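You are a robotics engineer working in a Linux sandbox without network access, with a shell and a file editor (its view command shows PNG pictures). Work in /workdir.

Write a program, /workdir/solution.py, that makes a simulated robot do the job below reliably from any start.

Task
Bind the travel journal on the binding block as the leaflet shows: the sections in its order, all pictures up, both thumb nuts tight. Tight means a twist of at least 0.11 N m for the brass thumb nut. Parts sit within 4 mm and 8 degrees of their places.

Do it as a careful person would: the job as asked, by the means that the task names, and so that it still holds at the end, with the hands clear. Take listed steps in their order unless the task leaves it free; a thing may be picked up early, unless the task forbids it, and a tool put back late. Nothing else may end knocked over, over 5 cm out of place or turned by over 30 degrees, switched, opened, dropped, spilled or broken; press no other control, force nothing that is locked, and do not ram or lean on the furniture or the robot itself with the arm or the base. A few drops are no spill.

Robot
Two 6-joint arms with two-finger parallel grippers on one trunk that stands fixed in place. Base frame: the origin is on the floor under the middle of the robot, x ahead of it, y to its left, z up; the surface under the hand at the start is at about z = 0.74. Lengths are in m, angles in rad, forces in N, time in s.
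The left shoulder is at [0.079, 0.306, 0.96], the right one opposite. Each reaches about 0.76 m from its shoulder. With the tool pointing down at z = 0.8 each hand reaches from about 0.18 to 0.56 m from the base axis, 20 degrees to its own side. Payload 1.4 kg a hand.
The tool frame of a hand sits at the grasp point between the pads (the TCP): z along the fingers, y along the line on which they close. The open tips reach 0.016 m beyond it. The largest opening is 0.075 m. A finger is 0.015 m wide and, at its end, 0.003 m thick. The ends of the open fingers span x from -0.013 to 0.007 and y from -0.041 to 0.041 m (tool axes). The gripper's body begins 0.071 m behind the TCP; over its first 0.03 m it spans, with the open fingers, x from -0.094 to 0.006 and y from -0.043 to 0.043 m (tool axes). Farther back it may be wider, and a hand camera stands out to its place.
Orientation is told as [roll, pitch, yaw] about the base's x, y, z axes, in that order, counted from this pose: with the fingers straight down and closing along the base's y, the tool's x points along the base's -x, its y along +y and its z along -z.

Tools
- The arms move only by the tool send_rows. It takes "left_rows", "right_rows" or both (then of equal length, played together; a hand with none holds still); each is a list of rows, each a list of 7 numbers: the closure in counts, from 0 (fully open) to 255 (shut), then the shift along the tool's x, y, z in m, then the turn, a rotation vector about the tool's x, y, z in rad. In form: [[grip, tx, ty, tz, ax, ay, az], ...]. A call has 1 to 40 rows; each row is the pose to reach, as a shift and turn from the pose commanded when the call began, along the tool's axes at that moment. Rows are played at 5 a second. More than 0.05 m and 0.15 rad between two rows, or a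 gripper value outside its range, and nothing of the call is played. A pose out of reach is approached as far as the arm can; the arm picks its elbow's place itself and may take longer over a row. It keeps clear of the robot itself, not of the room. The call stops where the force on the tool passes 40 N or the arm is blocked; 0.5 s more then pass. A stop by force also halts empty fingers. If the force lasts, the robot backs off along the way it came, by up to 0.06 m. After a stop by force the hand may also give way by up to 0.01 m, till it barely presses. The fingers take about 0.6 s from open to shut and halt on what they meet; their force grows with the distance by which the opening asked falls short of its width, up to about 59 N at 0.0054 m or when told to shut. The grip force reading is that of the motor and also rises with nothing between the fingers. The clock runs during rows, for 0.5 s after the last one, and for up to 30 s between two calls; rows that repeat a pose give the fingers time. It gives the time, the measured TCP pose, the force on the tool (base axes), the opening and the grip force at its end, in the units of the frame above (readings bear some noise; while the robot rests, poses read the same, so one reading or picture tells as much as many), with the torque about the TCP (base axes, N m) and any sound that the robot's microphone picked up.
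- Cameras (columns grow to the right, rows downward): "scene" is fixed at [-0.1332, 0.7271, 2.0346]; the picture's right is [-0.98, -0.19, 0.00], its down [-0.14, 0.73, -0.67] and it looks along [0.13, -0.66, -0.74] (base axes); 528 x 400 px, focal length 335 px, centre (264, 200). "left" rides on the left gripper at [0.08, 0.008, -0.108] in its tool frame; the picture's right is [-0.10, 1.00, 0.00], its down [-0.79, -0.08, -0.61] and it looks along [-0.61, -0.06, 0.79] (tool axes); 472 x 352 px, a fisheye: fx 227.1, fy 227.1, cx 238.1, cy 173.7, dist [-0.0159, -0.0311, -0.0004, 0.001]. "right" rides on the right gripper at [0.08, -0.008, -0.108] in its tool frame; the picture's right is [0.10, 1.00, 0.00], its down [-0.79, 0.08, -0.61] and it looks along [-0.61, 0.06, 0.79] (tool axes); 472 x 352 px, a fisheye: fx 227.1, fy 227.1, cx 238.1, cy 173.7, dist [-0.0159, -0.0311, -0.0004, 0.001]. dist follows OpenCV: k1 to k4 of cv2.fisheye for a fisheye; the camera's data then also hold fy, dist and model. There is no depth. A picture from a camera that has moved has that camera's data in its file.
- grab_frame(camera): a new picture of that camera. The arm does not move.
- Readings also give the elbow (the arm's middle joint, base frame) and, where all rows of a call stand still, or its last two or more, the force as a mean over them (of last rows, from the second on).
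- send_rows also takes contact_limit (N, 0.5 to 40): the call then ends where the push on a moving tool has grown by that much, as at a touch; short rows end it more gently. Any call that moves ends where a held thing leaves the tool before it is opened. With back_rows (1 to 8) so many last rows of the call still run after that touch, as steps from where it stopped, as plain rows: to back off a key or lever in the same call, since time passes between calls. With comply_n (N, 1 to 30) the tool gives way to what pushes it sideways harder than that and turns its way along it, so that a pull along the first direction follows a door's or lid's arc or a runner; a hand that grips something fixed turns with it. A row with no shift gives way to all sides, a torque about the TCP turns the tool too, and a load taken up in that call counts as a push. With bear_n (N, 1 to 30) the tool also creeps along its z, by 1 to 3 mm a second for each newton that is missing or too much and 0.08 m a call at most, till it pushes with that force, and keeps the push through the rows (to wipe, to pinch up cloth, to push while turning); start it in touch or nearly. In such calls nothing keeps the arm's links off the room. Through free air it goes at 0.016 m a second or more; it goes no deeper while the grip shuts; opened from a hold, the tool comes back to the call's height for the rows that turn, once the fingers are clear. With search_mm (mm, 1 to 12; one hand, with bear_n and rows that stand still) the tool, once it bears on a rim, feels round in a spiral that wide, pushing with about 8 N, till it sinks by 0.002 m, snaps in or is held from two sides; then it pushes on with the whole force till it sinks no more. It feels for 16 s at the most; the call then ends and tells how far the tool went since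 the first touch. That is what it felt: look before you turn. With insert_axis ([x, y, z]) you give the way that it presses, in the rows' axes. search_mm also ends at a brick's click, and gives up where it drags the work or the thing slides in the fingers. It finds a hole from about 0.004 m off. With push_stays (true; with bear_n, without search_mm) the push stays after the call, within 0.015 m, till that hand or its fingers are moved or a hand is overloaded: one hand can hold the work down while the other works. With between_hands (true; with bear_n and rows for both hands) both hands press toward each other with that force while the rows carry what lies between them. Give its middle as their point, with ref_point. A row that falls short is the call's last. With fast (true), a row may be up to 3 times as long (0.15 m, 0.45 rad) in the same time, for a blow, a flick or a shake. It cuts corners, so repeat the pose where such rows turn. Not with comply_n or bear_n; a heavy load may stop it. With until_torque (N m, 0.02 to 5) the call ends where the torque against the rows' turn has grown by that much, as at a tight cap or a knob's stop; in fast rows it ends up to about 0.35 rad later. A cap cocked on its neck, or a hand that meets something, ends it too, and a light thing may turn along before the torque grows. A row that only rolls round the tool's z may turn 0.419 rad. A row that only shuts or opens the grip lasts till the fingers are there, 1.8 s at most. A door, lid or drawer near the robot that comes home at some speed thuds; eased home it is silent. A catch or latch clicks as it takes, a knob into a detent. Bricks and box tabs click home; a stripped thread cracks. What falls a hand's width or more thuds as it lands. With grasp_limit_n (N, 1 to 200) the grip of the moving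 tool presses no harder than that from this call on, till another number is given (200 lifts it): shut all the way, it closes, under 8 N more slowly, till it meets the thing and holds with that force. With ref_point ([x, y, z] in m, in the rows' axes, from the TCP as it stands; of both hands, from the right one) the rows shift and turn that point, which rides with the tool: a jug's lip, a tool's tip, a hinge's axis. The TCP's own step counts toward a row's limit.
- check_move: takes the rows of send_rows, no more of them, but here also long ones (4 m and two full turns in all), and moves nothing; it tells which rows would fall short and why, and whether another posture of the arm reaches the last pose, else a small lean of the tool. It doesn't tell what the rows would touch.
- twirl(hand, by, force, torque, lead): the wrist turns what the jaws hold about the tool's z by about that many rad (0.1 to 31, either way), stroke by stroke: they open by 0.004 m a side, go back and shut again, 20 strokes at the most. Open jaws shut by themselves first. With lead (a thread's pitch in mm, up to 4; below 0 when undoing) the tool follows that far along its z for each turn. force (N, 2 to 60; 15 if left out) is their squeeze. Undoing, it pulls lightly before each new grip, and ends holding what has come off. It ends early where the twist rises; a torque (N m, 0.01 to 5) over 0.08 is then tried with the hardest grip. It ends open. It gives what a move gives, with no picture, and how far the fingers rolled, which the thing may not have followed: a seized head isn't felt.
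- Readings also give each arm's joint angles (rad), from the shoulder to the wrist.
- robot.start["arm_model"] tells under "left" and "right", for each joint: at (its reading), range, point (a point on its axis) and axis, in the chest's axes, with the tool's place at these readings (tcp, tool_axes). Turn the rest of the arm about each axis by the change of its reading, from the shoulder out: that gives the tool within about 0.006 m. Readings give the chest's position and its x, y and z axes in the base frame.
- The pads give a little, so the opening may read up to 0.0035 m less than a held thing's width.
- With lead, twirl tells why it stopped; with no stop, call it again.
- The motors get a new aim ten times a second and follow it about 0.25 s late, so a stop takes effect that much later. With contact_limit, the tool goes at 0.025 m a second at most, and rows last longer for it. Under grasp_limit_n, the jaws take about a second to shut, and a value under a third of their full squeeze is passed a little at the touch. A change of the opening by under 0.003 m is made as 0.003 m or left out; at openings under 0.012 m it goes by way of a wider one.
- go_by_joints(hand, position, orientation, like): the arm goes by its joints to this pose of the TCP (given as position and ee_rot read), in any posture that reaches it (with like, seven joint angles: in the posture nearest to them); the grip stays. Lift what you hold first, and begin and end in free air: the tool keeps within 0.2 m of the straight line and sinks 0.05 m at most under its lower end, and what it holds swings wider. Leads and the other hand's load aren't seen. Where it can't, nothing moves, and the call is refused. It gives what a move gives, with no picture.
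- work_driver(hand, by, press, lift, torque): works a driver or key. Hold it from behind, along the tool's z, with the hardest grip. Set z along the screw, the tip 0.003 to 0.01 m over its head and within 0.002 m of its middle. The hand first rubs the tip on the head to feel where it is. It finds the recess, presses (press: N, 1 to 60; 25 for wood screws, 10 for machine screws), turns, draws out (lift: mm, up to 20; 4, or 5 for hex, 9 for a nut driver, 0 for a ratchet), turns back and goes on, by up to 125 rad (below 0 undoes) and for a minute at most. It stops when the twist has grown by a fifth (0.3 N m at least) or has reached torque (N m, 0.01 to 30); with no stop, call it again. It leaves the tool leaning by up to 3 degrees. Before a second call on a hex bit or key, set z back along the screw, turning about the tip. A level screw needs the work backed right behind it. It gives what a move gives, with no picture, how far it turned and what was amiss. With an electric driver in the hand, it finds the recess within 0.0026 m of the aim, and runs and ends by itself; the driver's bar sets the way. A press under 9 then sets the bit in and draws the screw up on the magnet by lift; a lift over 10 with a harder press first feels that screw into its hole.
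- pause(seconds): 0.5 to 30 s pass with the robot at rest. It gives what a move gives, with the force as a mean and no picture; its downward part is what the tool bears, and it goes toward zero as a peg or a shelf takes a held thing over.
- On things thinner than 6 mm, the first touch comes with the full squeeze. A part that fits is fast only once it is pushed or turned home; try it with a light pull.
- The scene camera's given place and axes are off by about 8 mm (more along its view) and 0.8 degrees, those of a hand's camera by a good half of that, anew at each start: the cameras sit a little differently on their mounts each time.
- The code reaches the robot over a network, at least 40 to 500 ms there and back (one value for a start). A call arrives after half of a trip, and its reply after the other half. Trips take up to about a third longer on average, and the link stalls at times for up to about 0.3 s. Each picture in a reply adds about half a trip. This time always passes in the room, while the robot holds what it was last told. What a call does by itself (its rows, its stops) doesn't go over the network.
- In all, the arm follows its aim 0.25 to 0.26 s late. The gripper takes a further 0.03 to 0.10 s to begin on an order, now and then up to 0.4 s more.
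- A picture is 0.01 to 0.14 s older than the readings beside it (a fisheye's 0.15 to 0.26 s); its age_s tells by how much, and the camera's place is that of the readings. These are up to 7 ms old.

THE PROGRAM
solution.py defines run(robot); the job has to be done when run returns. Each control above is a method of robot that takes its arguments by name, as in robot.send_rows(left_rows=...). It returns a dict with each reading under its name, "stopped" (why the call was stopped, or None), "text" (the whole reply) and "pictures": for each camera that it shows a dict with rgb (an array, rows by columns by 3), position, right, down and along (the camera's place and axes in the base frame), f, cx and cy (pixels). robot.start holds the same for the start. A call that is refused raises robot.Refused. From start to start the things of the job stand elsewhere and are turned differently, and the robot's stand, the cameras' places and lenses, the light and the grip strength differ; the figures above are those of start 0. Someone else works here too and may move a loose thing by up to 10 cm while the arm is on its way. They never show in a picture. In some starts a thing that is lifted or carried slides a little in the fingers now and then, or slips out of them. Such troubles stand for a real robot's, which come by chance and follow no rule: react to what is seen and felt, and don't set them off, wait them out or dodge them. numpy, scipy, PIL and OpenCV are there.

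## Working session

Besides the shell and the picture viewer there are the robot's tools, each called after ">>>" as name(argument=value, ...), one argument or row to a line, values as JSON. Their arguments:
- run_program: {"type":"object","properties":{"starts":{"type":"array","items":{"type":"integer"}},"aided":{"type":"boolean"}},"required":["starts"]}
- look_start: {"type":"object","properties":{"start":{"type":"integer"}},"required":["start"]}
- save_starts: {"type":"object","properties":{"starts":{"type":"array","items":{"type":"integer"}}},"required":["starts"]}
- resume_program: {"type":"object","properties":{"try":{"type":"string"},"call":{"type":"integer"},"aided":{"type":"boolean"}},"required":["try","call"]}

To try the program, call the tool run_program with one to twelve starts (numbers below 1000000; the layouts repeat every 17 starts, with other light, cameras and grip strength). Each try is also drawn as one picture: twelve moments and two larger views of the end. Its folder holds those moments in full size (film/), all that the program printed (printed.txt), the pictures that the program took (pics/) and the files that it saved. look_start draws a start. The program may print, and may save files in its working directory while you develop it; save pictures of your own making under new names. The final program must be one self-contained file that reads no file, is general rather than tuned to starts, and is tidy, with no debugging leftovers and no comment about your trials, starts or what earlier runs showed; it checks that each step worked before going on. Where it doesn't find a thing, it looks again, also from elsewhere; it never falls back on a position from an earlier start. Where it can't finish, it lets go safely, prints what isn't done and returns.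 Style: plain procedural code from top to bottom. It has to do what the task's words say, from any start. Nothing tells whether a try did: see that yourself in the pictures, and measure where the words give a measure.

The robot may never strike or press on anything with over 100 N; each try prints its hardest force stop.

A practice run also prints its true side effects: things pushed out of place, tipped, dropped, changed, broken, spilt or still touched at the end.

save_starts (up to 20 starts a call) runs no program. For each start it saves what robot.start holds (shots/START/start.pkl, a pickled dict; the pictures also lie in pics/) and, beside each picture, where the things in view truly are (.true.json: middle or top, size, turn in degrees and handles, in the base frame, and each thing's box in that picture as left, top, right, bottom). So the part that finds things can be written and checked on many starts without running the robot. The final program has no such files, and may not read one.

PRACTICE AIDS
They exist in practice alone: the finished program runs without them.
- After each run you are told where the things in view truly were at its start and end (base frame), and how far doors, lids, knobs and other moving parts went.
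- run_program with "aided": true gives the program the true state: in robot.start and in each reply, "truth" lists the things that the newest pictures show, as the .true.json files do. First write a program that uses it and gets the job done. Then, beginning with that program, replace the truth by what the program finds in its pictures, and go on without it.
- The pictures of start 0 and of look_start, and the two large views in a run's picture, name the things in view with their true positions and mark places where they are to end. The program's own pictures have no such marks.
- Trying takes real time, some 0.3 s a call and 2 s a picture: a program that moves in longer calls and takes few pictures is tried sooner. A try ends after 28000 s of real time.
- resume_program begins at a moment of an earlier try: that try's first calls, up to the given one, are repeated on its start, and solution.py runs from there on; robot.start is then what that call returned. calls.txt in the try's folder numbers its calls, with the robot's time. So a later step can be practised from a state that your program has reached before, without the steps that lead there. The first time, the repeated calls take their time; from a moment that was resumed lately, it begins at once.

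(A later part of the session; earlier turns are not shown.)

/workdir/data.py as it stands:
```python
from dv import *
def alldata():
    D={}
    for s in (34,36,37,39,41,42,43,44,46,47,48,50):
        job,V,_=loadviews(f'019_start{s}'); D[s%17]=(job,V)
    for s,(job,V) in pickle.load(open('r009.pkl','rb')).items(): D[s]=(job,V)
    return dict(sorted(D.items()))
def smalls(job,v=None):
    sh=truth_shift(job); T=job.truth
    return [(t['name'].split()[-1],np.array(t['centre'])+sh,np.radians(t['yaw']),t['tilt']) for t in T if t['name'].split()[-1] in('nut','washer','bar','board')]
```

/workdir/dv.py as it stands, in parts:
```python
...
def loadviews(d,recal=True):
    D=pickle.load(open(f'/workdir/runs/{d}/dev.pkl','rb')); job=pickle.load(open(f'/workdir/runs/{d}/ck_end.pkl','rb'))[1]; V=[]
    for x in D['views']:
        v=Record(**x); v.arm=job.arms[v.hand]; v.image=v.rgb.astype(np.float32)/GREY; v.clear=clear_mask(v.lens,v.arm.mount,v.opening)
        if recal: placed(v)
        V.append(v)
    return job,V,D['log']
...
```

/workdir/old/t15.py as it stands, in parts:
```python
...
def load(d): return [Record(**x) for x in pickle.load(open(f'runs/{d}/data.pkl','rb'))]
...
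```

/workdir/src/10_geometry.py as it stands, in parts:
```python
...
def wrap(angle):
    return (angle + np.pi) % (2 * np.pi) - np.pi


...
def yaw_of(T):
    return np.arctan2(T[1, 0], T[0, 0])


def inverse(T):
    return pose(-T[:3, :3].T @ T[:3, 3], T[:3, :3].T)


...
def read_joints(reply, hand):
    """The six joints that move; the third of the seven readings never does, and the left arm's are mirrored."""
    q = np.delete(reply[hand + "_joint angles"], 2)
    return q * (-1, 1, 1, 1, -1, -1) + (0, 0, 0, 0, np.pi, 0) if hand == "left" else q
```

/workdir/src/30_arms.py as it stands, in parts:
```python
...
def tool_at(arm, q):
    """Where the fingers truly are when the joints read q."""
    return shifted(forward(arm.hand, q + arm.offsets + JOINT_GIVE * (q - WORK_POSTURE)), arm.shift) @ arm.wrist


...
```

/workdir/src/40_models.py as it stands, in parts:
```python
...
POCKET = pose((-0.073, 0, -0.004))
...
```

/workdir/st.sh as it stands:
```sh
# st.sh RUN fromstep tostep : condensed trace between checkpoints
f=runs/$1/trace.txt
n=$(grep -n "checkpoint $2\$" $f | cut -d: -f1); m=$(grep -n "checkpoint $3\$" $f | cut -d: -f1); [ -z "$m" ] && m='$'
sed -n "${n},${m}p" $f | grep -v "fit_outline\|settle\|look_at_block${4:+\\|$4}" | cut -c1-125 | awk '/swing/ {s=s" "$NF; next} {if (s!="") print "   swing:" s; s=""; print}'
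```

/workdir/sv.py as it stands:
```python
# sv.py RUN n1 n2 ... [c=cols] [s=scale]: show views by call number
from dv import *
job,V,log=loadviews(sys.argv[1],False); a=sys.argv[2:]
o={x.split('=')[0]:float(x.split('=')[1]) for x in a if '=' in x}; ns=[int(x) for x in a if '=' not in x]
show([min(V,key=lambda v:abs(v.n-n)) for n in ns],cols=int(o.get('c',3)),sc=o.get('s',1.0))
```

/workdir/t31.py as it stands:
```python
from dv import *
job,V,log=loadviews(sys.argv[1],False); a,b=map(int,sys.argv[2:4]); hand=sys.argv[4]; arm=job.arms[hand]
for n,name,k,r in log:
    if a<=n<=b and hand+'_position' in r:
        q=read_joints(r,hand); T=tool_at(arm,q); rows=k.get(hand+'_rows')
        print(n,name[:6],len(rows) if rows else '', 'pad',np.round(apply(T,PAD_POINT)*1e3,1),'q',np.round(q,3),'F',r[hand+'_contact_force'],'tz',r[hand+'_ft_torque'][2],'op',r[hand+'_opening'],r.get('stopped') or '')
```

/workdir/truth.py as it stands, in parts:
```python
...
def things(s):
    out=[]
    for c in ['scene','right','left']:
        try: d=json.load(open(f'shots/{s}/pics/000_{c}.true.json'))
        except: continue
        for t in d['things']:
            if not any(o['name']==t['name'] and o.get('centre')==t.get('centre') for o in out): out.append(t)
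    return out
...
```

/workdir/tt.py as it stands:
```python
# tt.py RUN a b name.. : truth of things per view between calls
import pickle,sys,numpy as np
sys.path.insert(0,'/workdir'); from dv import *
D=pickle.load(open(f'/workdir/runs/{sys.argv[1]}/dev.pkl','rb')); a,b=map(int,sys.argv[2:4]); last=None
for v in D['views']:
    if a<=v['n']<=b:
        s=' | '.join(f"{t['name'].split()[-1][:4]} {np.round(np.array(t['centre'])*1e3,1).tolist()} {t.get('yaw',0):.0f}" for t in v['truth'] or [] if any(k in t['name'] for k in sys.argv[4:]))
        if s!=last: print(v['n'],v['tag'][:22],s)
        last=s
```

>>> run_program(
  starts=[2],
  aided=true,
)

```text
start 2: the program ran to its end; ended at 225 s after 109 calls; force stops 0; side effects: none; picture: runs/030_start2/film.png
truly, at the start (base frame, m): binding block middle [0.507, 0.015, 0.755], turned -97.0 degrees; brass post bar middle [0.347, -0.328, 0.77], turned -156.0 degrees; black back cover middle [0.361, 0.006, 0.756], turned -77.0 degrees; purple journal section middle [0.461, -0.195, 0.756], turned -90.0 degrees; yellow journal section middle [0.394, 0.313, 0.756], turned -107.0 degrees; teal journal section middle [0.646, 0.234, 0.756], turned -107.0 degrees; red journal section middle [0.549, -0.195, 0.756], turned -90.0 degrees; green journal section middle [0.478, 0.286, 0.756], turned -107.0 degrees; pink journal section middle [0.637, -0.195, 0.756], turned -90.0 degrees; blue journal section middle [0.562, 0.26, 0.756], turned -107.0 degrees; orange journal section middle [0.373, -0.195, 0.756], turned -90.0 degrees; brown front cover middle [0.634, 0.033, 0.756], turned -78.0 degrees; leather washer middle [0.518, -0.328, 0.758], turned 91.0 degrees; leather washer middle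 [0.568, -0.328, 0.758], turned 91.0 degrees; brass thumb nut middle [0.708, -0.383, 0.746], turned -103.0 degrees; brass thumb nut middle [0.402, -0.423, 0.746], turned 36.0 degrees
truly, at the end (base frame, m): binding block middle [0.507, 0.015, 0.755], turned -97.0 degrees; brass post bar middle [0.347, -0.328, 0.77], turned -156.0 degrees; black back cover middle [0.361, 0.006, 0.756], turned -77.0 degrees; purple journal section middle [0.461, -0.195, 0.756], turned -90.0 degrees; yellow journal section middle [0.394, 0.313, 0.756], turned -107.0 degrees; teal journal section middle [0.646, 0.234, 0.756], turned -107.0 degrees; red journal section middle [0.549, -0.195, 0.756], turned -90.0 degrees; green journal section middle [0.478, 0.286, 0.756], turned -107.0 degrees; pink journal section middle [0.637, -0.195, 0.756], turned -90.0 degrees; blue journal section middle [0.562, 0.26, 0.756], turned -107.0 degrees; orange journal section middle [0.373, -0.195, 0.756], turned -90.0 degrees; brown front cover middle [0.634, 0.033, 0.756], turned -78.0 degrees; leather washer middle [0.518, -0.328, 0.758], turned 91.0 degrees; leather washer middle [0.568, -0.328, 0.758], turned 91.0 degrees; brass thumb nut middle [0.708, -0.383, 0.746], turned -103.0 degrees; drying rest middle [0.361, 0.006, 0.747], turned -77.0 degrees
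```

```bash
cd /workdir && cat runs/030_start2/exp.txt
```

```text
joint 1 v 0.44999999999999996 short [-6.4 -6.4 -5.4 -5.4] t [0.  1.4 2.7 4.1] None False
joint 1 v -0.44999999999999996 short [-10.6  -8.6  -8.6  -8.6] t [0.  1.4 2.7 4.2] None False
joint 2 v -0.3 short [25.1 22.1 22.1 22.1] t [0.  1.3 2.7 4. ] None False
joint 2 v 0.3 short [19.9 19.9 19.9 19.9] t [0.  1.4 2.8 4.3] None False
joint 3 v -0.6 short [25.7 25.7 25.7 25.7] t [0.  1.3 2.7 4.1] None False
joint 3 v 0.6 short [8.3 8.3 8.3 8.3] t [0.  1.4 2.7 4.1] None False
joint 4 v -1.25 short [76.5 33.5 33.5 33.5] t [0.  1.3 2.7 4. ] None False
joint 4 v 1.25 short [13.5  6.5  6.5  6.5] t [0.  1.4 2.8 4.1] None False
joint 5 v 1.25 short [26.9 14.9 14.9 14.9] t [0.  1.3 2.7 4. ] None False
joint 5 v -1.25 short [61.1 14.1 14.1 14.1] t [0.  1.3 2.7 4.1] None False
joint 6 v 2.0 short [96.1 14.1 14.1 14.1] t [0.  1.4 2.8 4.2] None False
joint 6 v -2.0 short [90.9  8.9  8.9  8.9] t [0.  1.4 2.8 4.2] None False
case [0.5 0.1 0.9] 28.0 -1.57 0.71
  0.33 [-0.4 -0.   3.1] dq [ 0.3 -2.9 -7.7 11.6  1.7 -2.2] q [-4.9  8.2 11.   8.6 12.2 -7.6]
  -0.05 [-0.4 -0.7  1.2] dq [-2.4  2.2 -9.7 11.3 -3.2 -3.2] q [-4.6  7.5 12.5  6.8 13.8 -3.7]
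  -0.43 [-1.2 -0.3  1.6] dq [-2.2 -6.3  4.7  0.9 -4.4 -7.9] q [-4.2  7.2 12.9  6.3 15.7  0. ]
  -0.81 [-0.7  0.5 -1.7] dq [ 1.  -1.1  8.8 -6.8  1.8  0.2] q [-3.9  7.5 12.5  6.9 17.7  3.8]
  -1.19 [ 0.2  0.3 -1.9] dq [-1.4  0.3  6.7 -8.7 -7.  -6.5] q [-3.6  8.3 11.   8.7 19.3  7.7]
  -1.57 [ 0.2  0.7 -2.2] dq [ 0.9  5.8 -2.9  0.5 -1.8 -2.9] q [-3.4  9.8  8.  11.8 20.3 11.8]
  -1.19 [-0.4  1.1  1.4] dq [ 1.2 -1.7 -3.3  8.3 -0.8  4.7] q [-3.6  8.3 11.   8.7 19.3  7.7]
  -0.81 [-0.4  0.3  1.6] dq [-0.4 -1.1 -5.2  9.2  0.   7.4] q [-3.9  7.5 12.5  6.9 17.7  3.8]
  -0.43 [-0.4  0.7 -0.2] dq [-0.6 -0.3  0.7  1.9 -3.2  5.3] q [-4.2  7.2 12.9  6.3 15.7  0. ]
  -0.05 [ 1.4 -1.5 -0.8] dq [ -0.8   2.2   1.3 -10.7   2.    2. ] q [-4.6  7.5 12.5  6.8 13.8 -3.7]
  0.33 [ 0.1 -0.7 -0.7] dq [  0.9  -2.9   8.3 -10.4   6.9   5. ] q [-4.9  8.2 11.   8.6 12.2 -7.6]
  0.71 [-1.3 -0.8 -2.7] dq [-2.2  2.3  5.6 -3.4  1.5  3.7] q [ -5.1   9.7   8.1  11.7  11.1 -11.7]
case [0.5 0.1 0.9] 14.0 -1.9 0.98
  0.50 [-1.6  1.7  1.3] dq [ 1.4 -3.8  1.7  8.5 -1.1 -1.2] q [-4.6  9.   9.4 11.7 13.7 -9.4]
  0.02 [-0.9  1.4  1.6] dq [ 0.7 -3.3 -0.8  8.1 -4.3 -5.8] q [-4.6  8.6 10.  10.6 14.6 -4.6]
  -0.46 [-0.9  1.   0.8] dq [-0.3 -4.7  5.1  1.2 -5.2 -6.4] q [-4.5  8.5 10.2 10.2 15.7  0.1]
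  -0.94 [-0.2  0.1 -1.7] dq [-1.3  5.2 -2.8  1.4 -4.7 -6.2] q [-4.5  8.6 10.  10.6 16.9  4.7]
  -1.42 [-0.6  1.2 -2. ] dq [ 1.   2.3  3.6 -0.7 -2.1 -3.1] q [-4.5  9.   9.3 11.7 17.7  9.5]
  -1.90 [-0.5  0.1 -1.6] dq [ 0.6  0.8  4.8 -3.1  2.4  0.1] q [-4.5  9.5  8.3 13.3 18.2 14.4]
  -1.42 [0.3 1.4 0.5] dq [ 1.  -6.7 10.6 -6.7 -4.9  1.1] q [-4.5  9.   9.3 11.7 17.7  9.5]
  -0.94 [-0.6  0.7  0. ] dq [ 1.7  0.2 -0.8  4.4  3.5  3. ] q [-4.5  8.6 10.  10.6 16.9  4.7]
  -0.46 [-0.   0.1  1.1] dq [ 0.3 -6.7  8.1 -5.8  2.   7.8] q [-4.5  8.5 10.2 10.2 15.7  0.1]
  0.02 [ 1.5 -0.3 -1.4] dq [ 1.3  3.7 -0.8 -6.9  2.9  7.4] q [-4.6  8.6 10.  10.6 14.6 -4.6]
  0.50 [-1.2  1.  -1.5] dq [ 0.  -3.8 12.7 -6.5 -0.9  6. ] q [-4.6  9.   9.4 11.7 13.7 -9.4]
  0.98 [-0.4  0.3 -2.5] dq [  0.4  -4.8  19.1 -16.1   0.8   4.6] q [ -4.6   9.5   8.3  13.2  13.3 -14.3]
case [0.4 0.1 0.9] 0.0 -2.5 1.49
  0.82 [ 0.4  0.9 -0.7] dq [ 1.8  2.2 -0.7  0.5 -1.8 -1.1] q [ -4.3   5.7  15.2  10.5  15.7 -12.5]
  0.16 [-0.4  1.7 -0.7] dq [ 2.5  0.6  2.2  1.7 -1.8  1.6] q [-4.7  6.6 13.7 11.1 15.7 -6.3]
  -0.51 [ 0.5  1.4 -1. ] dq [ 2.9  2.5  0.1  0.  -1.8 -1. ] q [-5.3  7.  13.1 11.4 15.7 -0.2]
  -1.17 [-1.1 -0.3  1. ] dq [-2.8 -6.7  7.1 -2.9 -1.8 -1.7] q [-5.9  6.7 13.6 11.1 15.7  5.8]
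  -1.84 [0.8 0.4 0.3] dq [ 1.4 -3.   3.5 -5.5 -1.8 -1.5] q [-6.3  5.8 15.  10.6 15.7 12. ]
  -2.50 [ 0.   0.2 -0.1] dq [-0.5 -2.5  4.8 -5.8 -1.8 -5.8] q [-6.4  4.8 16.7 10.  15.7 18.6]
  -1.84 [ 0.3  1.6 -0.7] dq [ 2.8  1.   1.5  0.5 -1.8  3.7] q [-6.3  5.8 15.  10.6 15.7 12. ]
  -1.17 [-2.  -0.3 -1.5] dq [-4.4 -2.7 11.1 -5.9 -1.8  1.5] q [-5.9  6.7 13.6 11.1 15.7  5.8]
  -0.51 [-0.1  1.3 -1.1] dq [ 1.3  0.5  4.1 -2.  -1.8  6.2] q [-5.3  7.  13.1 11.4 15.7 -0.2]
  0.16 [-0.5 -0.8  0.8] dq [-3.1 -2.4  0.2  0.7 -1.8 -1.2] q [-4.7  6.6 13.7 11.1 15.7 -6.3]
  0.82 [ 0.4 -0.1  0.9] dq [-0.8  2.2 -7.7  6.5 -1.8  4.1] q [ -4.3   5.7  15.2  10.5  15.7 -12.5]
  1.49 [-0.5 -0.9  0.6] dq [-3.1  0.3 -3.2  3.2 -1.8  4.2] q [ -4.3   4.7  16.8  10.   15.7 -19.2]
case [0.4 0.1 0.9] 14.0 -2.2 1.19
  0.62 [-0.4  1.   0.4] dq [ 0.9 -0.1 -1.8  6.3 -2.2 -3.2] q [ -5.3   5.   16.1   9.3  13.4 -11.5]
  0.06 [-1.4  1.1 -0.2] dq [-0.  -5.1  8.5 -1.9 -2.3 -4.8] q [-5.3  4.7 16.6  8.1 14.3 -5.8]
  -0.51 [-0.3  0.2  0.5] dq [-1.4 -5.7  7.  -5.8 -4.2 -3.1] q [-5.3  4.6 16.8  7.6 15.6 -0.3]
  -1.07 [-0.4  0.4 -2.1] dq [ 0.6  4.7  1.3 -1.6 -0.1 -2.5] q [-5.3  4.7 16.6  8.  17.   5.3]
  -1.64 [-0.7  1.1 -1.1] dq [-0.4 -2.8  8.7 -6.4 -4.7 -5.5] q [-5.3  4.9 16.2  9.2 17.9 10.9]
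  -2.20 [-0.8 -0.2  0.1] dq [-0.7  0.3 -1.1  2.9  1.7 -5. ] q [-5.3  5.3 15.6 10.8 18.2 16.7]
  -1.64 [-1.3  0.2  0.5] dq [-0.4 -5.8  6.7 -0.4  2.5  7.7] q [-5.3  4.9 16.2  9.2 17.9 10.9]
  -1.07 [-1.1  1.7  0.6] dq [ 0.6 -5.3  5.3  2.4 -3.9 -0.3] q [-5.3  4.7 16.6  8.  17.   5.3]
  -0.51 [ 0.3 -0.1  1.3] dq [ 2.  -1.7 -3.   3.2  5.   3.1] q [-5.3  4.6 16.8  7.6 15.6 -0.3]
  0.06 [-1.  -0.7 -1. ] dq [-2.   0.9  2.5 -1.9  2.9  4.4] q [-5.3  4.7 16.6  8.1 14.3 -5.8]
  0.62 [-1.6  0.4 -1.6] dq [-1.1  0.9  5.2 -1.7  1.   6. ] q [ -5.3   5.   16.1   9.3  13.4 -11.5]
  1.19 [-1.6  0.  -0.8] dq [-0.9 -3.6  8.9 -5.6  2.1  6. ] q [ -5.3   5.4  15.5  11.   13.3 -17.3]
```

```bash
cd /workdir; ./st.sh 029_start14 17 end "plan_move\|see block\|grip_nut" | sed -n '22,$p' | tr '\n' ';' | sed 's/  */ /g' | cut -c1-2500; echo; python tt.py 029_start14 525 722 nut | awk '{print $1, $5,$6,$7,$8,$10,$11,$12,$13,$14}' | tr '\n' ';'
```

```text
 602 1550 shut -> 15.0; swing: 0.04 -0.02; 611 1575 shut -> 15.3; swing: 0.04 -0.01; 620 1599 shut -> 15.3; swing: 0.05 -0.02; 629 1624 shut -> 16.0; swing: 0.06 -0.02; 637 1647 shut -> 15.3; swing: 0.08 -0.03; 645 1670 shut -> 15.3; swing: 0.06 -0.01; 653 1692 shut -> 15.3; swing: 0.05 -0.01; 662 1717 shut -> 16.0; swing: 0.05 -0.03; 671 1741 shut -> 15.3; swing: 0.07 0.01; 676 1760 !! tighten: the second nut does not get tight; 676 1760 free_hands ; 678 1764 tighten second nut; 678 1764 find_block ; 680 1770 plan_strokes -> L t0 -2.63..1.45; 682 1777 fit_small -> fit s0.87 v1.00 m0.87 <371.7 92.9 820.6 y-74.4 l0.0>; 687 1786 shut -> 14.6; swing: 0.25 0.23 0.31; 692 1796 ## checkpoint 18; 692 1796 tighten first nut; 692 1796 find_block ; 694 1801 plan_strokes -> L t0 -2.56..1.52; 696 1808 fit_small -> fit s0.87 v1.00 m0.87 <405.2 102.2 820.6 y-74.5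 l0.0>; 700 1816 shut -> 14.6; swing: 0.1 0.16 0.16 0.19 0.18 0.25 0.3; 709 1833 ## checkpoint 19; 709 1833 square_stack ; 709 1833 find_block ; 716 1857 shut -> 56.1; 718 1861 ## checkpoint 20; 718 1861 clear_away ; 718 1861 free_hands ; 722 1873 ## checkpoint 21; 722 1873 ## checkpoint end;

527 [370.0, 92.0, 826.0] 66 nut [404.0, 102.0, 820.0] 150;539 [370.0, 92.0, 825.0] -166 nut [404.0, 102.0, 820.0] 150;548 [370.0, 92.0, 825.0] -41 nut [404.0, 102.0, 820.0] 150;557 [370.0, 92.0, 824.0] 88 nut [404.0, 102.0, 820.0] 150;566 [370.0, 93.0, 824.0] -148 nut [405.0, 102.0, 820.0] 150;574 [370.0, 92.0, 823.0] -18 nut [404.0, 102.0, 820.0] 150;582 [370.0, 93.0, 822.0] 105 nut [405.0, 102.0, 820.0] 150;591 [370.0, 93.0, 822.0] -123 nut [405.0, 102.0, 820.0] 150;600 [370.0, 93.0, 821.0] 1 nut [405.0, 102.0, 820.0] 150;608 [370.0, 92.0, 820.0] 135 nut [405.0, 102.0, 820.0] 150;617 [370.0, 93.0, 820.0] 64 nut [405.0, 102.0, 820.0] 150;626 [370.0, 93.0, 820.0] 63 nut [405.0, 102.0, 820.0] 150;635 [370.0, 92.0, 820.0] 63 nut [404.0, 102.0, 820.0] 150;643 [370.0, 92.0, 820.0] 62 nut [404.0, 102.0, 820.0] 150;659 [370.0, 92.0, 820.0] 61 nut [404.0, 102.0, 820.0] 150;668 [370.0, 93.0, 820.0] 60 nut [405.0, 102.0, 820.0] 150;680 [371.0, 92.0, 820.0] 61 nut [405.0, 102.0, 820.0] 151;694 [370.0, 93.0, 820.0] 52 nut [405.0, 102.0, 820.0] 150;711 93.0, 820.0] 52 | [405.0, 102.0, 820.0] 130 ;
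```

```bash
cd /workdir && cat hd.py; python hd.py 029_start16 85 224 | head -30; python tt.py 029_start16 85 224 'post bar' block | cut -c1-110; python sv.py 029_start16 91 95 98 218 c=2 s=1.5
```

```text
# hd.py RUN first last: held estimate against truth
from dv import *
job,V,log=loadviews(sys.argv[1],False)
def tr_of(v,name):
    key={'bar':'post bar','back':'back cover','front':'front cover'}.get(name,name.split()[-1])
    return [t for t in v.truth or [] if key in t['name'] and 'centre' in t]
for v in V:
    if int(sys.argv[2])<=v.n<=int(sys.argv[3]) and v.held:
        name,H=v.held; T=v.T@inverse(v.mount)@H
        c=apply(T,(0,0,.0295) if name=='bar' else (0,0,-.002) if name in PAINTS else (0,0,0))
        ts=sorted(tr_of(v,name),key=lambda t:np.linalg.norm(t['centre']-c))
        if ts: t=ts[0]; print(v.n,v.tag,'est-true',(c-t['centre'])*1e3,'true',np.array(t['centre'])*1e3,t['yaw'],t['tilt'],'est',np.degrees(yaw_of(T)).round(1),'lean',np.degrees(T[:2,2]).round(1),'H',H[:3,3]*1e3)
85 put_down: est-true [-0.56  1.75  2.36] true [396. 125. 816.] -87.0 1 est -87.1 lean [0.3 0.7] H [19.41 -0.58 44.52]
95 pick: est-true [ 1.36 -0.79  0.68] true [394. 126. 817.] -87.0 1 est -87.2 lean [ 1.  -0.2] H [ 4.8  -0.05 50.71]
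98 look_at_block: est-true [ 2.36  1.07 -1.68] true [419. 246. 817.] 78.0 0 est 78.5 lean [ 0.2 -0.1] H [ 4.93 -0.22 50.69]
108 look_at_block: est-true [ 1.72  1.42 -1.16] true [419. 246. 816.] 78.0 0 est 78.3 lean [0.2 0. ] H [ 4.93 -0.22 50.69]
119 look_at_block: est-true [ 1.73  1.04 -1.49] true [419. 247. 816.] 78.0 0 est 78.5 lean [0.5 0. ] H [ 4.93 -0.22 50.69]
130 look_at_block: est-true [ 0.83  0.72 -1.61] true [420. 247. 816.] 78.0 0 est 78.3 lean [ 0.3 -0. ] H [ 4.93 -0.22 50.69]
141 look_at_block: est-true [ 1.53  1.39 -1.1 ] true [420. 247. 816.] 78.0 0 est 78.5 lean [ 0.3 -0.1] H [ 4.93 -0.22 50.69]
152 look_at_block: est-true [ 1.16  1.48 -1.38] true [419. 246. 816.] 78.0 0 est 78.3 lean [0.4 0. ] H [ 4.93 -0.22 50.69]
168 look_at_block: est-true [ 1.22  0.71 -1.27] true [420. 247. 816.] 78.0 0 est 78.4 lean [ 0.3 -0.1] H [ 4.93 -0.22 50.69]
180 look_at_block: est-true [ 0.98  0.95 -1.12] true [420. 245. 817.] 78.0 0 est 78.4 lean [0.2 0. ] H [ 4.93 -0.22 50.69]
192 look_at_block: est-true [ 1.93  1.96 -0.74] true [419. 246. 816.] 78.0 0 est 78.4 lean [0.2 0. ] H [ 4.93 -0.22 50.69]
205 put_down: est-true [ 0.23 -0.2   0.3 ] true [395. 123. 814.] -87.0 0 est -87.3 lean [ 1.  -0.1] H [ 4.93 -0.22 50.69]
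215 pick: est-true [ 1.35 -0.48  2.7 ] true [393. 127. 817.] -86.0 1 est -86.9 lean [ 0.8 -0.3] H [ 5.06 -0.03 50.79]
218 look_at_block: est-true [0.58 1.62 0.62] true [420. 246. 815.] 79.0 0 est 78.4 lean [ 0.4 -0.1] H [ 4.97 -0.21 50.81]
85 put_down: bloc [407.0, 175.0, 755.0] -101 | bar [396.0, 125.0, 816.0] -87
91 pick: bloc [407.0, 175.0, 755.0] -101 | bar [397.0, 125.0, 800.0] -87
95 pick: bloc [407.0, 175.0, 755.0] -101 | bar [394.0, 126.0, 817.0] -87
98 look_at_block: bloc [407.0, 175.0, 755.0] -101 | bar [419.0, 246.0, 817.0] 78
108 look_at_block: bloc [407.0, 175.0, 755.0] -101 | bar [419.0, 246.0, 816.0] 78
119 look_at_block: bloc [407.0, 175.0, 755.0] -101 | bar [419.0, 247.0, 816.0] 78
130 look_at_block: bloc [407.0, 175.0, 755.0] -101 | bar [420.0, 247.0, 816.0] 78
152 look_at_block: bloc [407.0, 175.0, 755.0] -101 | bar [419.0, 246.0, 816.0] 78
168 look_at_block: bloc [407.0, 175.0, 755.0] -101 | bar [420.0, 247.0, 816.0] 78
180 look_at_block: bloc [407.0, 175.0, 755.0] -101 | bar [420.0, 245.0, 817.0] 78
192 look_at_block: bloc [407.0, 175.0, 755.0] -101 | bar [419.0, 246.0, 816.0] 78
205 put_down: bloc [407.0, 175.0, 755.0] -101 | bar [395.0, 123.0, 814.0] -87
211 pick: bloc [407.0, 175.0, 755.0] -101 | bar [395.0, 126.0, 800.0] -86
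215 pick: bloc [407.0, 175.0, 755.0] -101 | bar [393.0, 127.0, 817.0] -86
218 look_at_block: bloc [407.0, 175.0, 755.0] -101 | bar [420.0, 246.0, 815.0] 79
224 look_at: bloc [407.0, 175.0, 755.0] -101 | bar [421.0, 246.0, 796.0] 79
```

View /workdir/v/a.png

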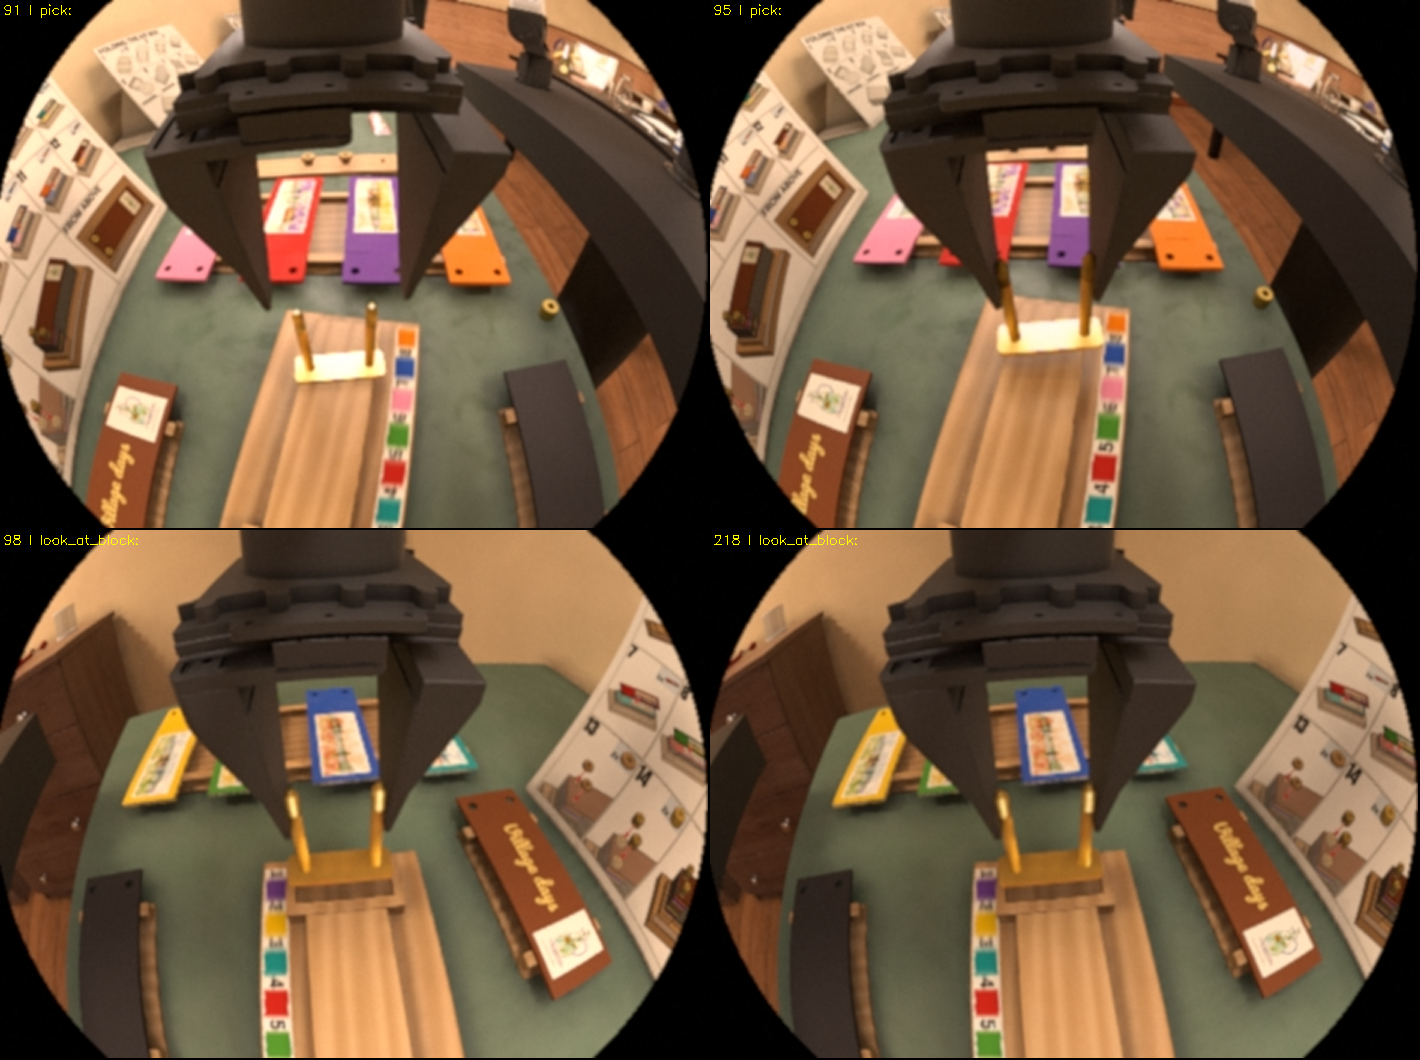

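```bash
cd /workdir && cat > t32.py <<'E'
from dv import *
job,V,log=loadviews(sys.argv[1],False); a,b=map(int,sys.argv[2:4])
ck=pickle.load(open(f'runs/{sys.argv[1]}/ck_1.pkl','rb'))[1]
for n,name,k,r in log:
    if a<=n<=b and name=='send_rows':
        v=[v for v in V if v.n<=n and v.held][-1]; hand=v.hand; arm=ck.arms[hand]
        if hand+'_rows' not in k: continue
        q=read_joints(r,hand); T=v.T@inverse(v.mount)@inverse(tool_at(arm,v.q))@tool_at(arm,q)@v.held[1]
        P=v.things['block']@POCKET; L=inverse(P)@T
        print(n,len(k[hand+'_rows']),'base',np.round(L[:3,3]*1e3,1),'yaw %.1f'%np.degrees(wrap(2*yaw_of(L))/2),'lean',np.degrees(L[:2,2]).round(1),'F',r[hand+'_contact_force'])
E
python t32.py 029_start16 99 128; python t32.py 029_start16 219 221; for s in 14 2; do grep "too_high\|rub_in" runs/029_start$s/trace.txt | head -12 | awk '{printf "%s:%s ", $1,$NF}'; echo; done
```

```text
99 9 base [0.3 2.9 7.8] yaw 0.1 lean [ 0.1 -0.5] F [-0.1, -0.4, 0.5]
100 11 base [ 0.5 -0.3  2.3] yaw 0.2 lean [0.1 0.4] F [-1.0, 0.4, 2.5]
101 8 base [-0.1 -0.5  2.3] yaw 0.0 lean [0.2 0.5] F [-1.2, 1.3, 3.9]
102 11 base [ 1.3 -0.3  2.5] yaw -0.0 lean [-0.1  0.5] F [-1.5, 0.8, 3.4]
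103 7 base [ 1.5 -1.1  2.1] yaw 0.0 lean [-0.3  0.6] F [1.3, 0.3, 4.5]
104 11 base [ 0.3 -0.9  2.4] yaw 0.1 lean [0.1 0.6] F [-1.2, 0.1, 2.4]
105 8 base [-0.1  0.2  2.4] yaw 0.1 lean [0.2 0.4] F [0.4, 0.5, 5.6]
106 11 base [1.4 0.3 2.5] yaw 0.0 lean [-0.2  0.4] F [0.4, 0.5, 6.5]
107 21 base [-0.9 -0.4 19.2] yaw 0.1 lean [0.  0.2] F [0.0, 0.2, 0.8]
109 9 base [2.8 2.  7.8] yaw -0.1 lean [ 0.1 -0.6] F [1.0, -0.2, -0.5]
110 3 base [2.3 2.9 8.4] yaw -0.1 lean [ 0.2 -0.8] F [0.5, -0.1, -0.4]
111 11 base [ 2.3 -1.   2.3] yaw -0.0 lean [0.  0.4] F [-1.9, 0.4, 2.4]
112 8 base [ 1.  -1.1  2.3] yaw 0.1 lean [0.2 0.4] F [-1.2, -0.5, 3.2]
113 11 base [ 3.9 -0.4  2.1] yaw -0.1 lean [-0.2  0.4] F [-0.5, 0.6, 2.4]
114 7 base [ 3.3 -1.9  1.7] yaw -0.0 lean [-0.2  0.6] F [0.3, 0.1, 4.8]
115 11 base [ 2.7 -1.4  2. ] yaw -0.1 lean [0.1 0.5] F [-0.6, 0.5, 2.7]
116 8 base [ 2.4 -0.6  2. ] yaw -0.1 lean [0.2 0.4] F [-1.1, 1.0, 6.1]
117 11 base [ 3.9 -0.4  2.1] yaw -0.1 lean [-0.2  0.4] F [-0.5, 0.0, 6.9]
118 21 base [-1.2 -0.9 18.9] yaw 0.3 lean [-0.1  0.5] F [-0.1, 0.3, 0.6]
120 9 base [-1.2  1.5  7.2] yaw 0.1 lean [ 0.1 -0.5] F [0.2, 0.0, 0.4]
121 3 base [-1.   2.2  7.2] yaw 0.1 lean [ 0.2 -0.6] F [0.2, 0.3, -0.7]
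122 10 base [-0.2 -1.4  1.8] yaw -0.0 lean [0.  0.4] F [-2.0, 0.5, 3.2]
123 8 base [-0.3 -0.5  2.1] yaw -0.0 lean [0.2 0.3] F [-1.1, -0.6, 2.8]
124 11 base [ 1.3 -1.2  1.8] yaw -0.0 lean [-0.2  0.4] F [0.1, 0.4, 4.9]
125 7 base [ 1.3 -1.   2.3] yaw -0.0 lean [-0.2  0.4] F [-0.9, 1.1, 2.7]
126 11 base [ 0.1 -1.7  2.2] yaw -0.0 lean [0.1 0.5] F [-0.3, 0.2, 4.9]
127 8 base [ 0.1 -0.5  2.1] yaw -0.1 lean [0.2 0.3] F [-1.4, 0.6, 5.8]
128 11 base [1.2 0.2 2.2] yaw -0.0 lean [-0.2  0.2] F [0.7, 1.1, 4.7]
219 9 base [-0.6  1.7  8.8] yaw 0.0 lean [ 0.2 -0.7] F [-0.5, 0.0, 0.8]
220 11 base [ 0.7 -0.7  0.2] yaw -0.0 lean [0.1 0.3] F [-0.4, 0.1, 2.2]
221 4 base [ 0.7 -0.7  0.2] yaw -0.0 lean [0.1 0.3] F [-0.4, 0.2, 0.2]
72:-0.00173 73:-0.00173 74:-0.001683 75:-0.001654 76:-0.001722 77:-0.002483 78:-0.001706 78:False 84:-0.001938 85:-0.001957 86:-0.001969 87:-0.001431 
72:-0.00225 73:-0.0028 73:True 95:-0.001604 105:-0.009993 106:-0.001408 128:-0.001343 181:-0.01 182:-0.000699 202:-0.01012 203:-0.0007678 242:-0.001166 
```

```bash
cd /workdir; ./st.sh 029_start4 0 end | head -16; grep -A8 "checkpoint 2$\|checkpoint 3$" runs/029_start2/trace.txt | head -0; sed -n '/^ 12[0-9]/,/^ 16[0-9]/p' runs/029_start2/trace.txt | cut -c1-130 | head -40; cat dry.py
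```

```text
  38     97 ## checkpoint 0
  38     97 set_bar 
  38     97  inspect_small bar
  41    108   fit_small  -> fit s0.78 v1.00 m0.78 <699.4 -164.8 745.7 y-137.5 l82.6>
  43    112   fit_small  -> fit s0.80 v1.00 m0.80 <698.9 -161.8 746.6 y-137.2 l82.4>
  43    112   fit_small  -> fit s0.61 v1.00 m0.61 <683.4 -168.3 757.8 y-169.9 l80.6>
  43    112   fit_small  -> fit s0.63 v1.00 m0.63 <684.0 -167.1 758.1 y-163.2 l79.2>
  43    112   inspect_small -> True
  43    112  stand_bar_on_block (,)
  43    112   plan_move  -> R c10.0 p[ 0.  0. 16.] t45 r1 y-5 via<348.0 -180.0 755.0 y140.0 l83.0>
  43    112   pick bar R c10.0 p[ 0.  0. 16.] t45 r1 y-5 via<348.0 -180.0 755.0 y140.0 l83.0>
  45    117    fit_small  -> fit s0.39 v1.00 m0.32 <683.7 -170.1 755.8 y-162.5 l79.3>
  45    117    see bar -> None
  45    117    pick -> False
  45    117   inspect_small bar
  47    122    fit_small  -> fit s0.49 v1.00 m0.49 <682.5 -163.3 759.4 y-161.5 l79.2>
 120    332  see_held  -> 0.0003365
 120    332  fit_outline  -> fit s0.63 v0.23 m0.00 <528.4 9.7 771.0 y-93.5 l0.2>
 120    332  fit_outline  -> fit s0.58 v0.23 m0.00 <528.4 9.4 771.0 y-93.4 l0.0>
 120    332  see block 0.15 -> <528.4 9.4 771.0 y-93.4 l0.0>
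 120    332  fit_outline  -> fit s0.41 v1.00 m0.00 <532.1 83.6 767.2 y-92.6 l0.1>
 120    332  look_at_block  -> (,<528.4 9.4 771.0 y-93.4 l0.0>)
 125    346  settle  -> 0.6634
 126    346  see_held  -> 0.0002484
 128    350  see_held  -> 0.01046
 128    350  too_high  -> -0.001343
 131    358  see_held  -> 0.0002353
 131    358  see block 0.15 -> None
 131    358  fit_outline  -> fit s0.22 v1.00 m0.00 <534.1 83.8 766.1 y-93.3 l0.1>
 131    358  !! look_at_block: the block is not where it was
 131    358 free_hands 
 134    365  plan_move  -> R c1.1 p[-18.   0.   0.] t33 r-0 y-180 via<459.8 -195.6 759.0 y-89.9 l0.0>
 134    365  put_down 
 136    371   see_held  -> 0.0001143
 139    378 find_block 
 142    390  fit_outline  -> fit s0.71 v0.60 m0.00 <520.4 14.5 768.9 y-96.5 l0.4>
 142    390  fit_outline  -> fit s0.70 v0.60 m0.00 <520.4 14.6 769.0 y-96.5 l0.0>
 142    390  see block 0.15 -> <520.4 14.6 769.0 y-96.5 l0.0>
 142    390 lay_plate purple
 142    390  plan_move  -> R c1.6 p[0. 0. 0.] t33 r0 y180
 142    390  pick purple R c1.6 p[0. 0. 0.] t33 r0 y180
 145    404   fit_outline  -> fit s0.96 v1.00 m0.00 <458.7 -197.8 758.0 y-89.9 l0.5>
 145    404   fit_outline  -> fit s0.96 v1.00 m0.00 <458.7 -197.8 758.0 y-89.9 l0.3>
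 145    404   see purple -> <458.7 -197.8 758.0 y-89.9 l0.0>
 146    407   settle  -> 0.9183
 147    410   shut -> 55.0
 149    412   see_held  -> 0.001288
 149    412   pick -> True
 151    419  see_held  -> 0.0002427
 151    419  see block 0.15 -> None
 151    419  fit_outline  -> fit s0.23 v1.00 m0.00 <528.3 87.3 766.0 y-96.4 l0.0>
 151    419  !! look_at_block: the block is not where it was
 151    419 free_hands 
 154    426  plan_move  -> R c1.2 p[0. 0. 0.] t33 r-0 y-180 via<359.9 6.1 759.0 y-76.9 l0.0>
 154    426  put_down 
 156    431   see_held  -> 0.0003218
# offline dry run of the planner: motions are replaced by teleports
import dv
from data import *
import time
D=alldata(); deg=np.degrees
def desc(p):
    g=p.grasp; R=g.T[:3,:3]
    return f"{p.arm.hand[0].upper()}{p.cost:.1f}"+(f"[u{g.point[0]*1e3:.0f},t{deg(g.tilt):.0f},r{deg(np.arcsin(R[2,1])):.0f}]" if p.cost>2.2 or len(sys.argv)==2 else '')
def f_pick(job,name,plan):
    out.append(('>' if plan.goal.floor else '')+desc(plan)); plan.arm.held=Record(name=name); del job.things[name]; return True
def f_put(job,arm,goal):
    n=arm.held.name; arm.held=None; T=goal.T
    if n in PAINTS: job.things[n]=thing_at(levelled(T,REST_Z+thickness(n)))
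    else:
        st=T if is_lying(T) else levelled(T@pose(R=turn((0,np.pi*(T[2,2]<0),0))),0)
        job.things[n]=thing_at(pose(np.r_[T[:2,3],goal.floor-TABLE_Z+table_height(st,kind_of(n))],st[:3,:3])); out.append(f'({T[0,3]:.2f},{T[1,3]:.2f}{"L" if is_lying(T) else ""})')
_hook=dv.plan_hook
def f_hook(job,name,c,d,l):
    h=_hook(job,name,c,d,l); out.append(f'hook:{name[:5]}{l*1e3:.0f}'+(f'/{deg(np.arccos(-h.first[2,2])):.0f}' if h else '/NONE')); return h
no=lambda *a,**k:None
dv.pick=f_pick; dv.put_down=f_put; dv.plan_hook=f_hook; dv.find=no; dv.travel=no; dv.move=no; dv.settle=no; dv.look_at_block=lambda job,arm:(None,job.things['block'].T); dv.hold_at=lambda arm,T:T; dv.within_reach=lambda arm,T:T
for s,(j0,V) in D.items():
    if len(sys.argv)>1 and str(s) not in sys.argv[1:]: continue
    t0=time.time(); job=Record(arms=j0.arms,things={n:thing_at(j0.things[n].T) for n in FLAT_THINGS},bare=np.zeros(TABLE_POINTS.shape[:2]),failed_grasps=[])
    for a in job.arms.values(): a.held=None; a.berth=0.022
    job.rests={n:levelled(job.things[n].T,REST_Z) for n in PAINTS}
    for v in V:
        if v.tag.startswith('survey'): note_bare_table(job,v)
    if len(sys.argv)==2: cv2.imwrite('v/a.png',cv2.resize(job.bare[::-1,::-1].astype(np.uint8)*255,None,fx=2,fy=2))
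    nn=list(NUTS); ww=list(WASHERS)
    for k,c,yaw,tilt in smalls(j0):
        if k=='bar': job.things['bar']=thing_at(flat_pose(*c[:2],c[2]-.0295,yaw)) if not tilt else thing_at(agreed_places([(v,f) for v in V if v.tag.startswith('survey') for f in spot_small(v,'bar')],'bar')[0].T)
        if k=='nut' and nn: job.things[nn.pop(0)]=thing_at(resting(job,pose(c),'nut') if not tilt else flat_pose(*c[:2],.74,yaw)@LYING_NUT)
        if k=='washer' and ww: job.things[ww.pop(0)]=thing_at(pose(np.r_[c[:2],.7585]))
    B=job.things['block'].T; line=[]
    for name in ['bar','back']+list(SECTION_PAINTS)+['front']+WASHERS+NUTS:
        out=[]
        if name=='bar':
            seat=POCKET; goals=[goal_at(B@POCKET@flat_pose(0,0,0,a),slant_cost=4) for a in (0,np.pi)]; rise=.03
            try: stand_bar_on_block(job,goals)
            except RuntimeError as e: out.append('FAIL1')
        elif name in PAINTS: seat=pose((0,0,stack_height(job)+thickness(name))); goals=[goal_at(shifted(B@seat,UP*.013),slant_cost=1)]; rise=.05-seat[2,3]
        else:
            h=HOLES[int(name[0]=='s')]; seat=pose(h+(0,0,.0415 if 'wash' in name else .056)); goals=[goal_at(flat_pose(*apply(B,h+(0,0,.056)),a),slant_cost=9) for a in np.arange(24)*np.pi/12]; rise=.016
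        try: dv.fetch(job,name,goals,rise).arm.held=None
        except RuntimeError as e: out=out[:5]+['FAIL']
        note_on_block(job,name,seat); line+=[name.split()[-1][:2]+':'+' '.join(out)]*(len(out)>1 or len(out[0])>4 or out[0]=='FAIL')
    for n in NUTS:
        try: p=plan_strokes(job,n); line.append(f'{p.arm.hand[0]}t{deg(p.tilt):.0f}:{p.high-p.low:.1f}')
        except RuntimeError: line.append('NOSTROKE')
    print(s,' | '.join(line),f'{time.time()-t0:.0f}s',flush=True)
```

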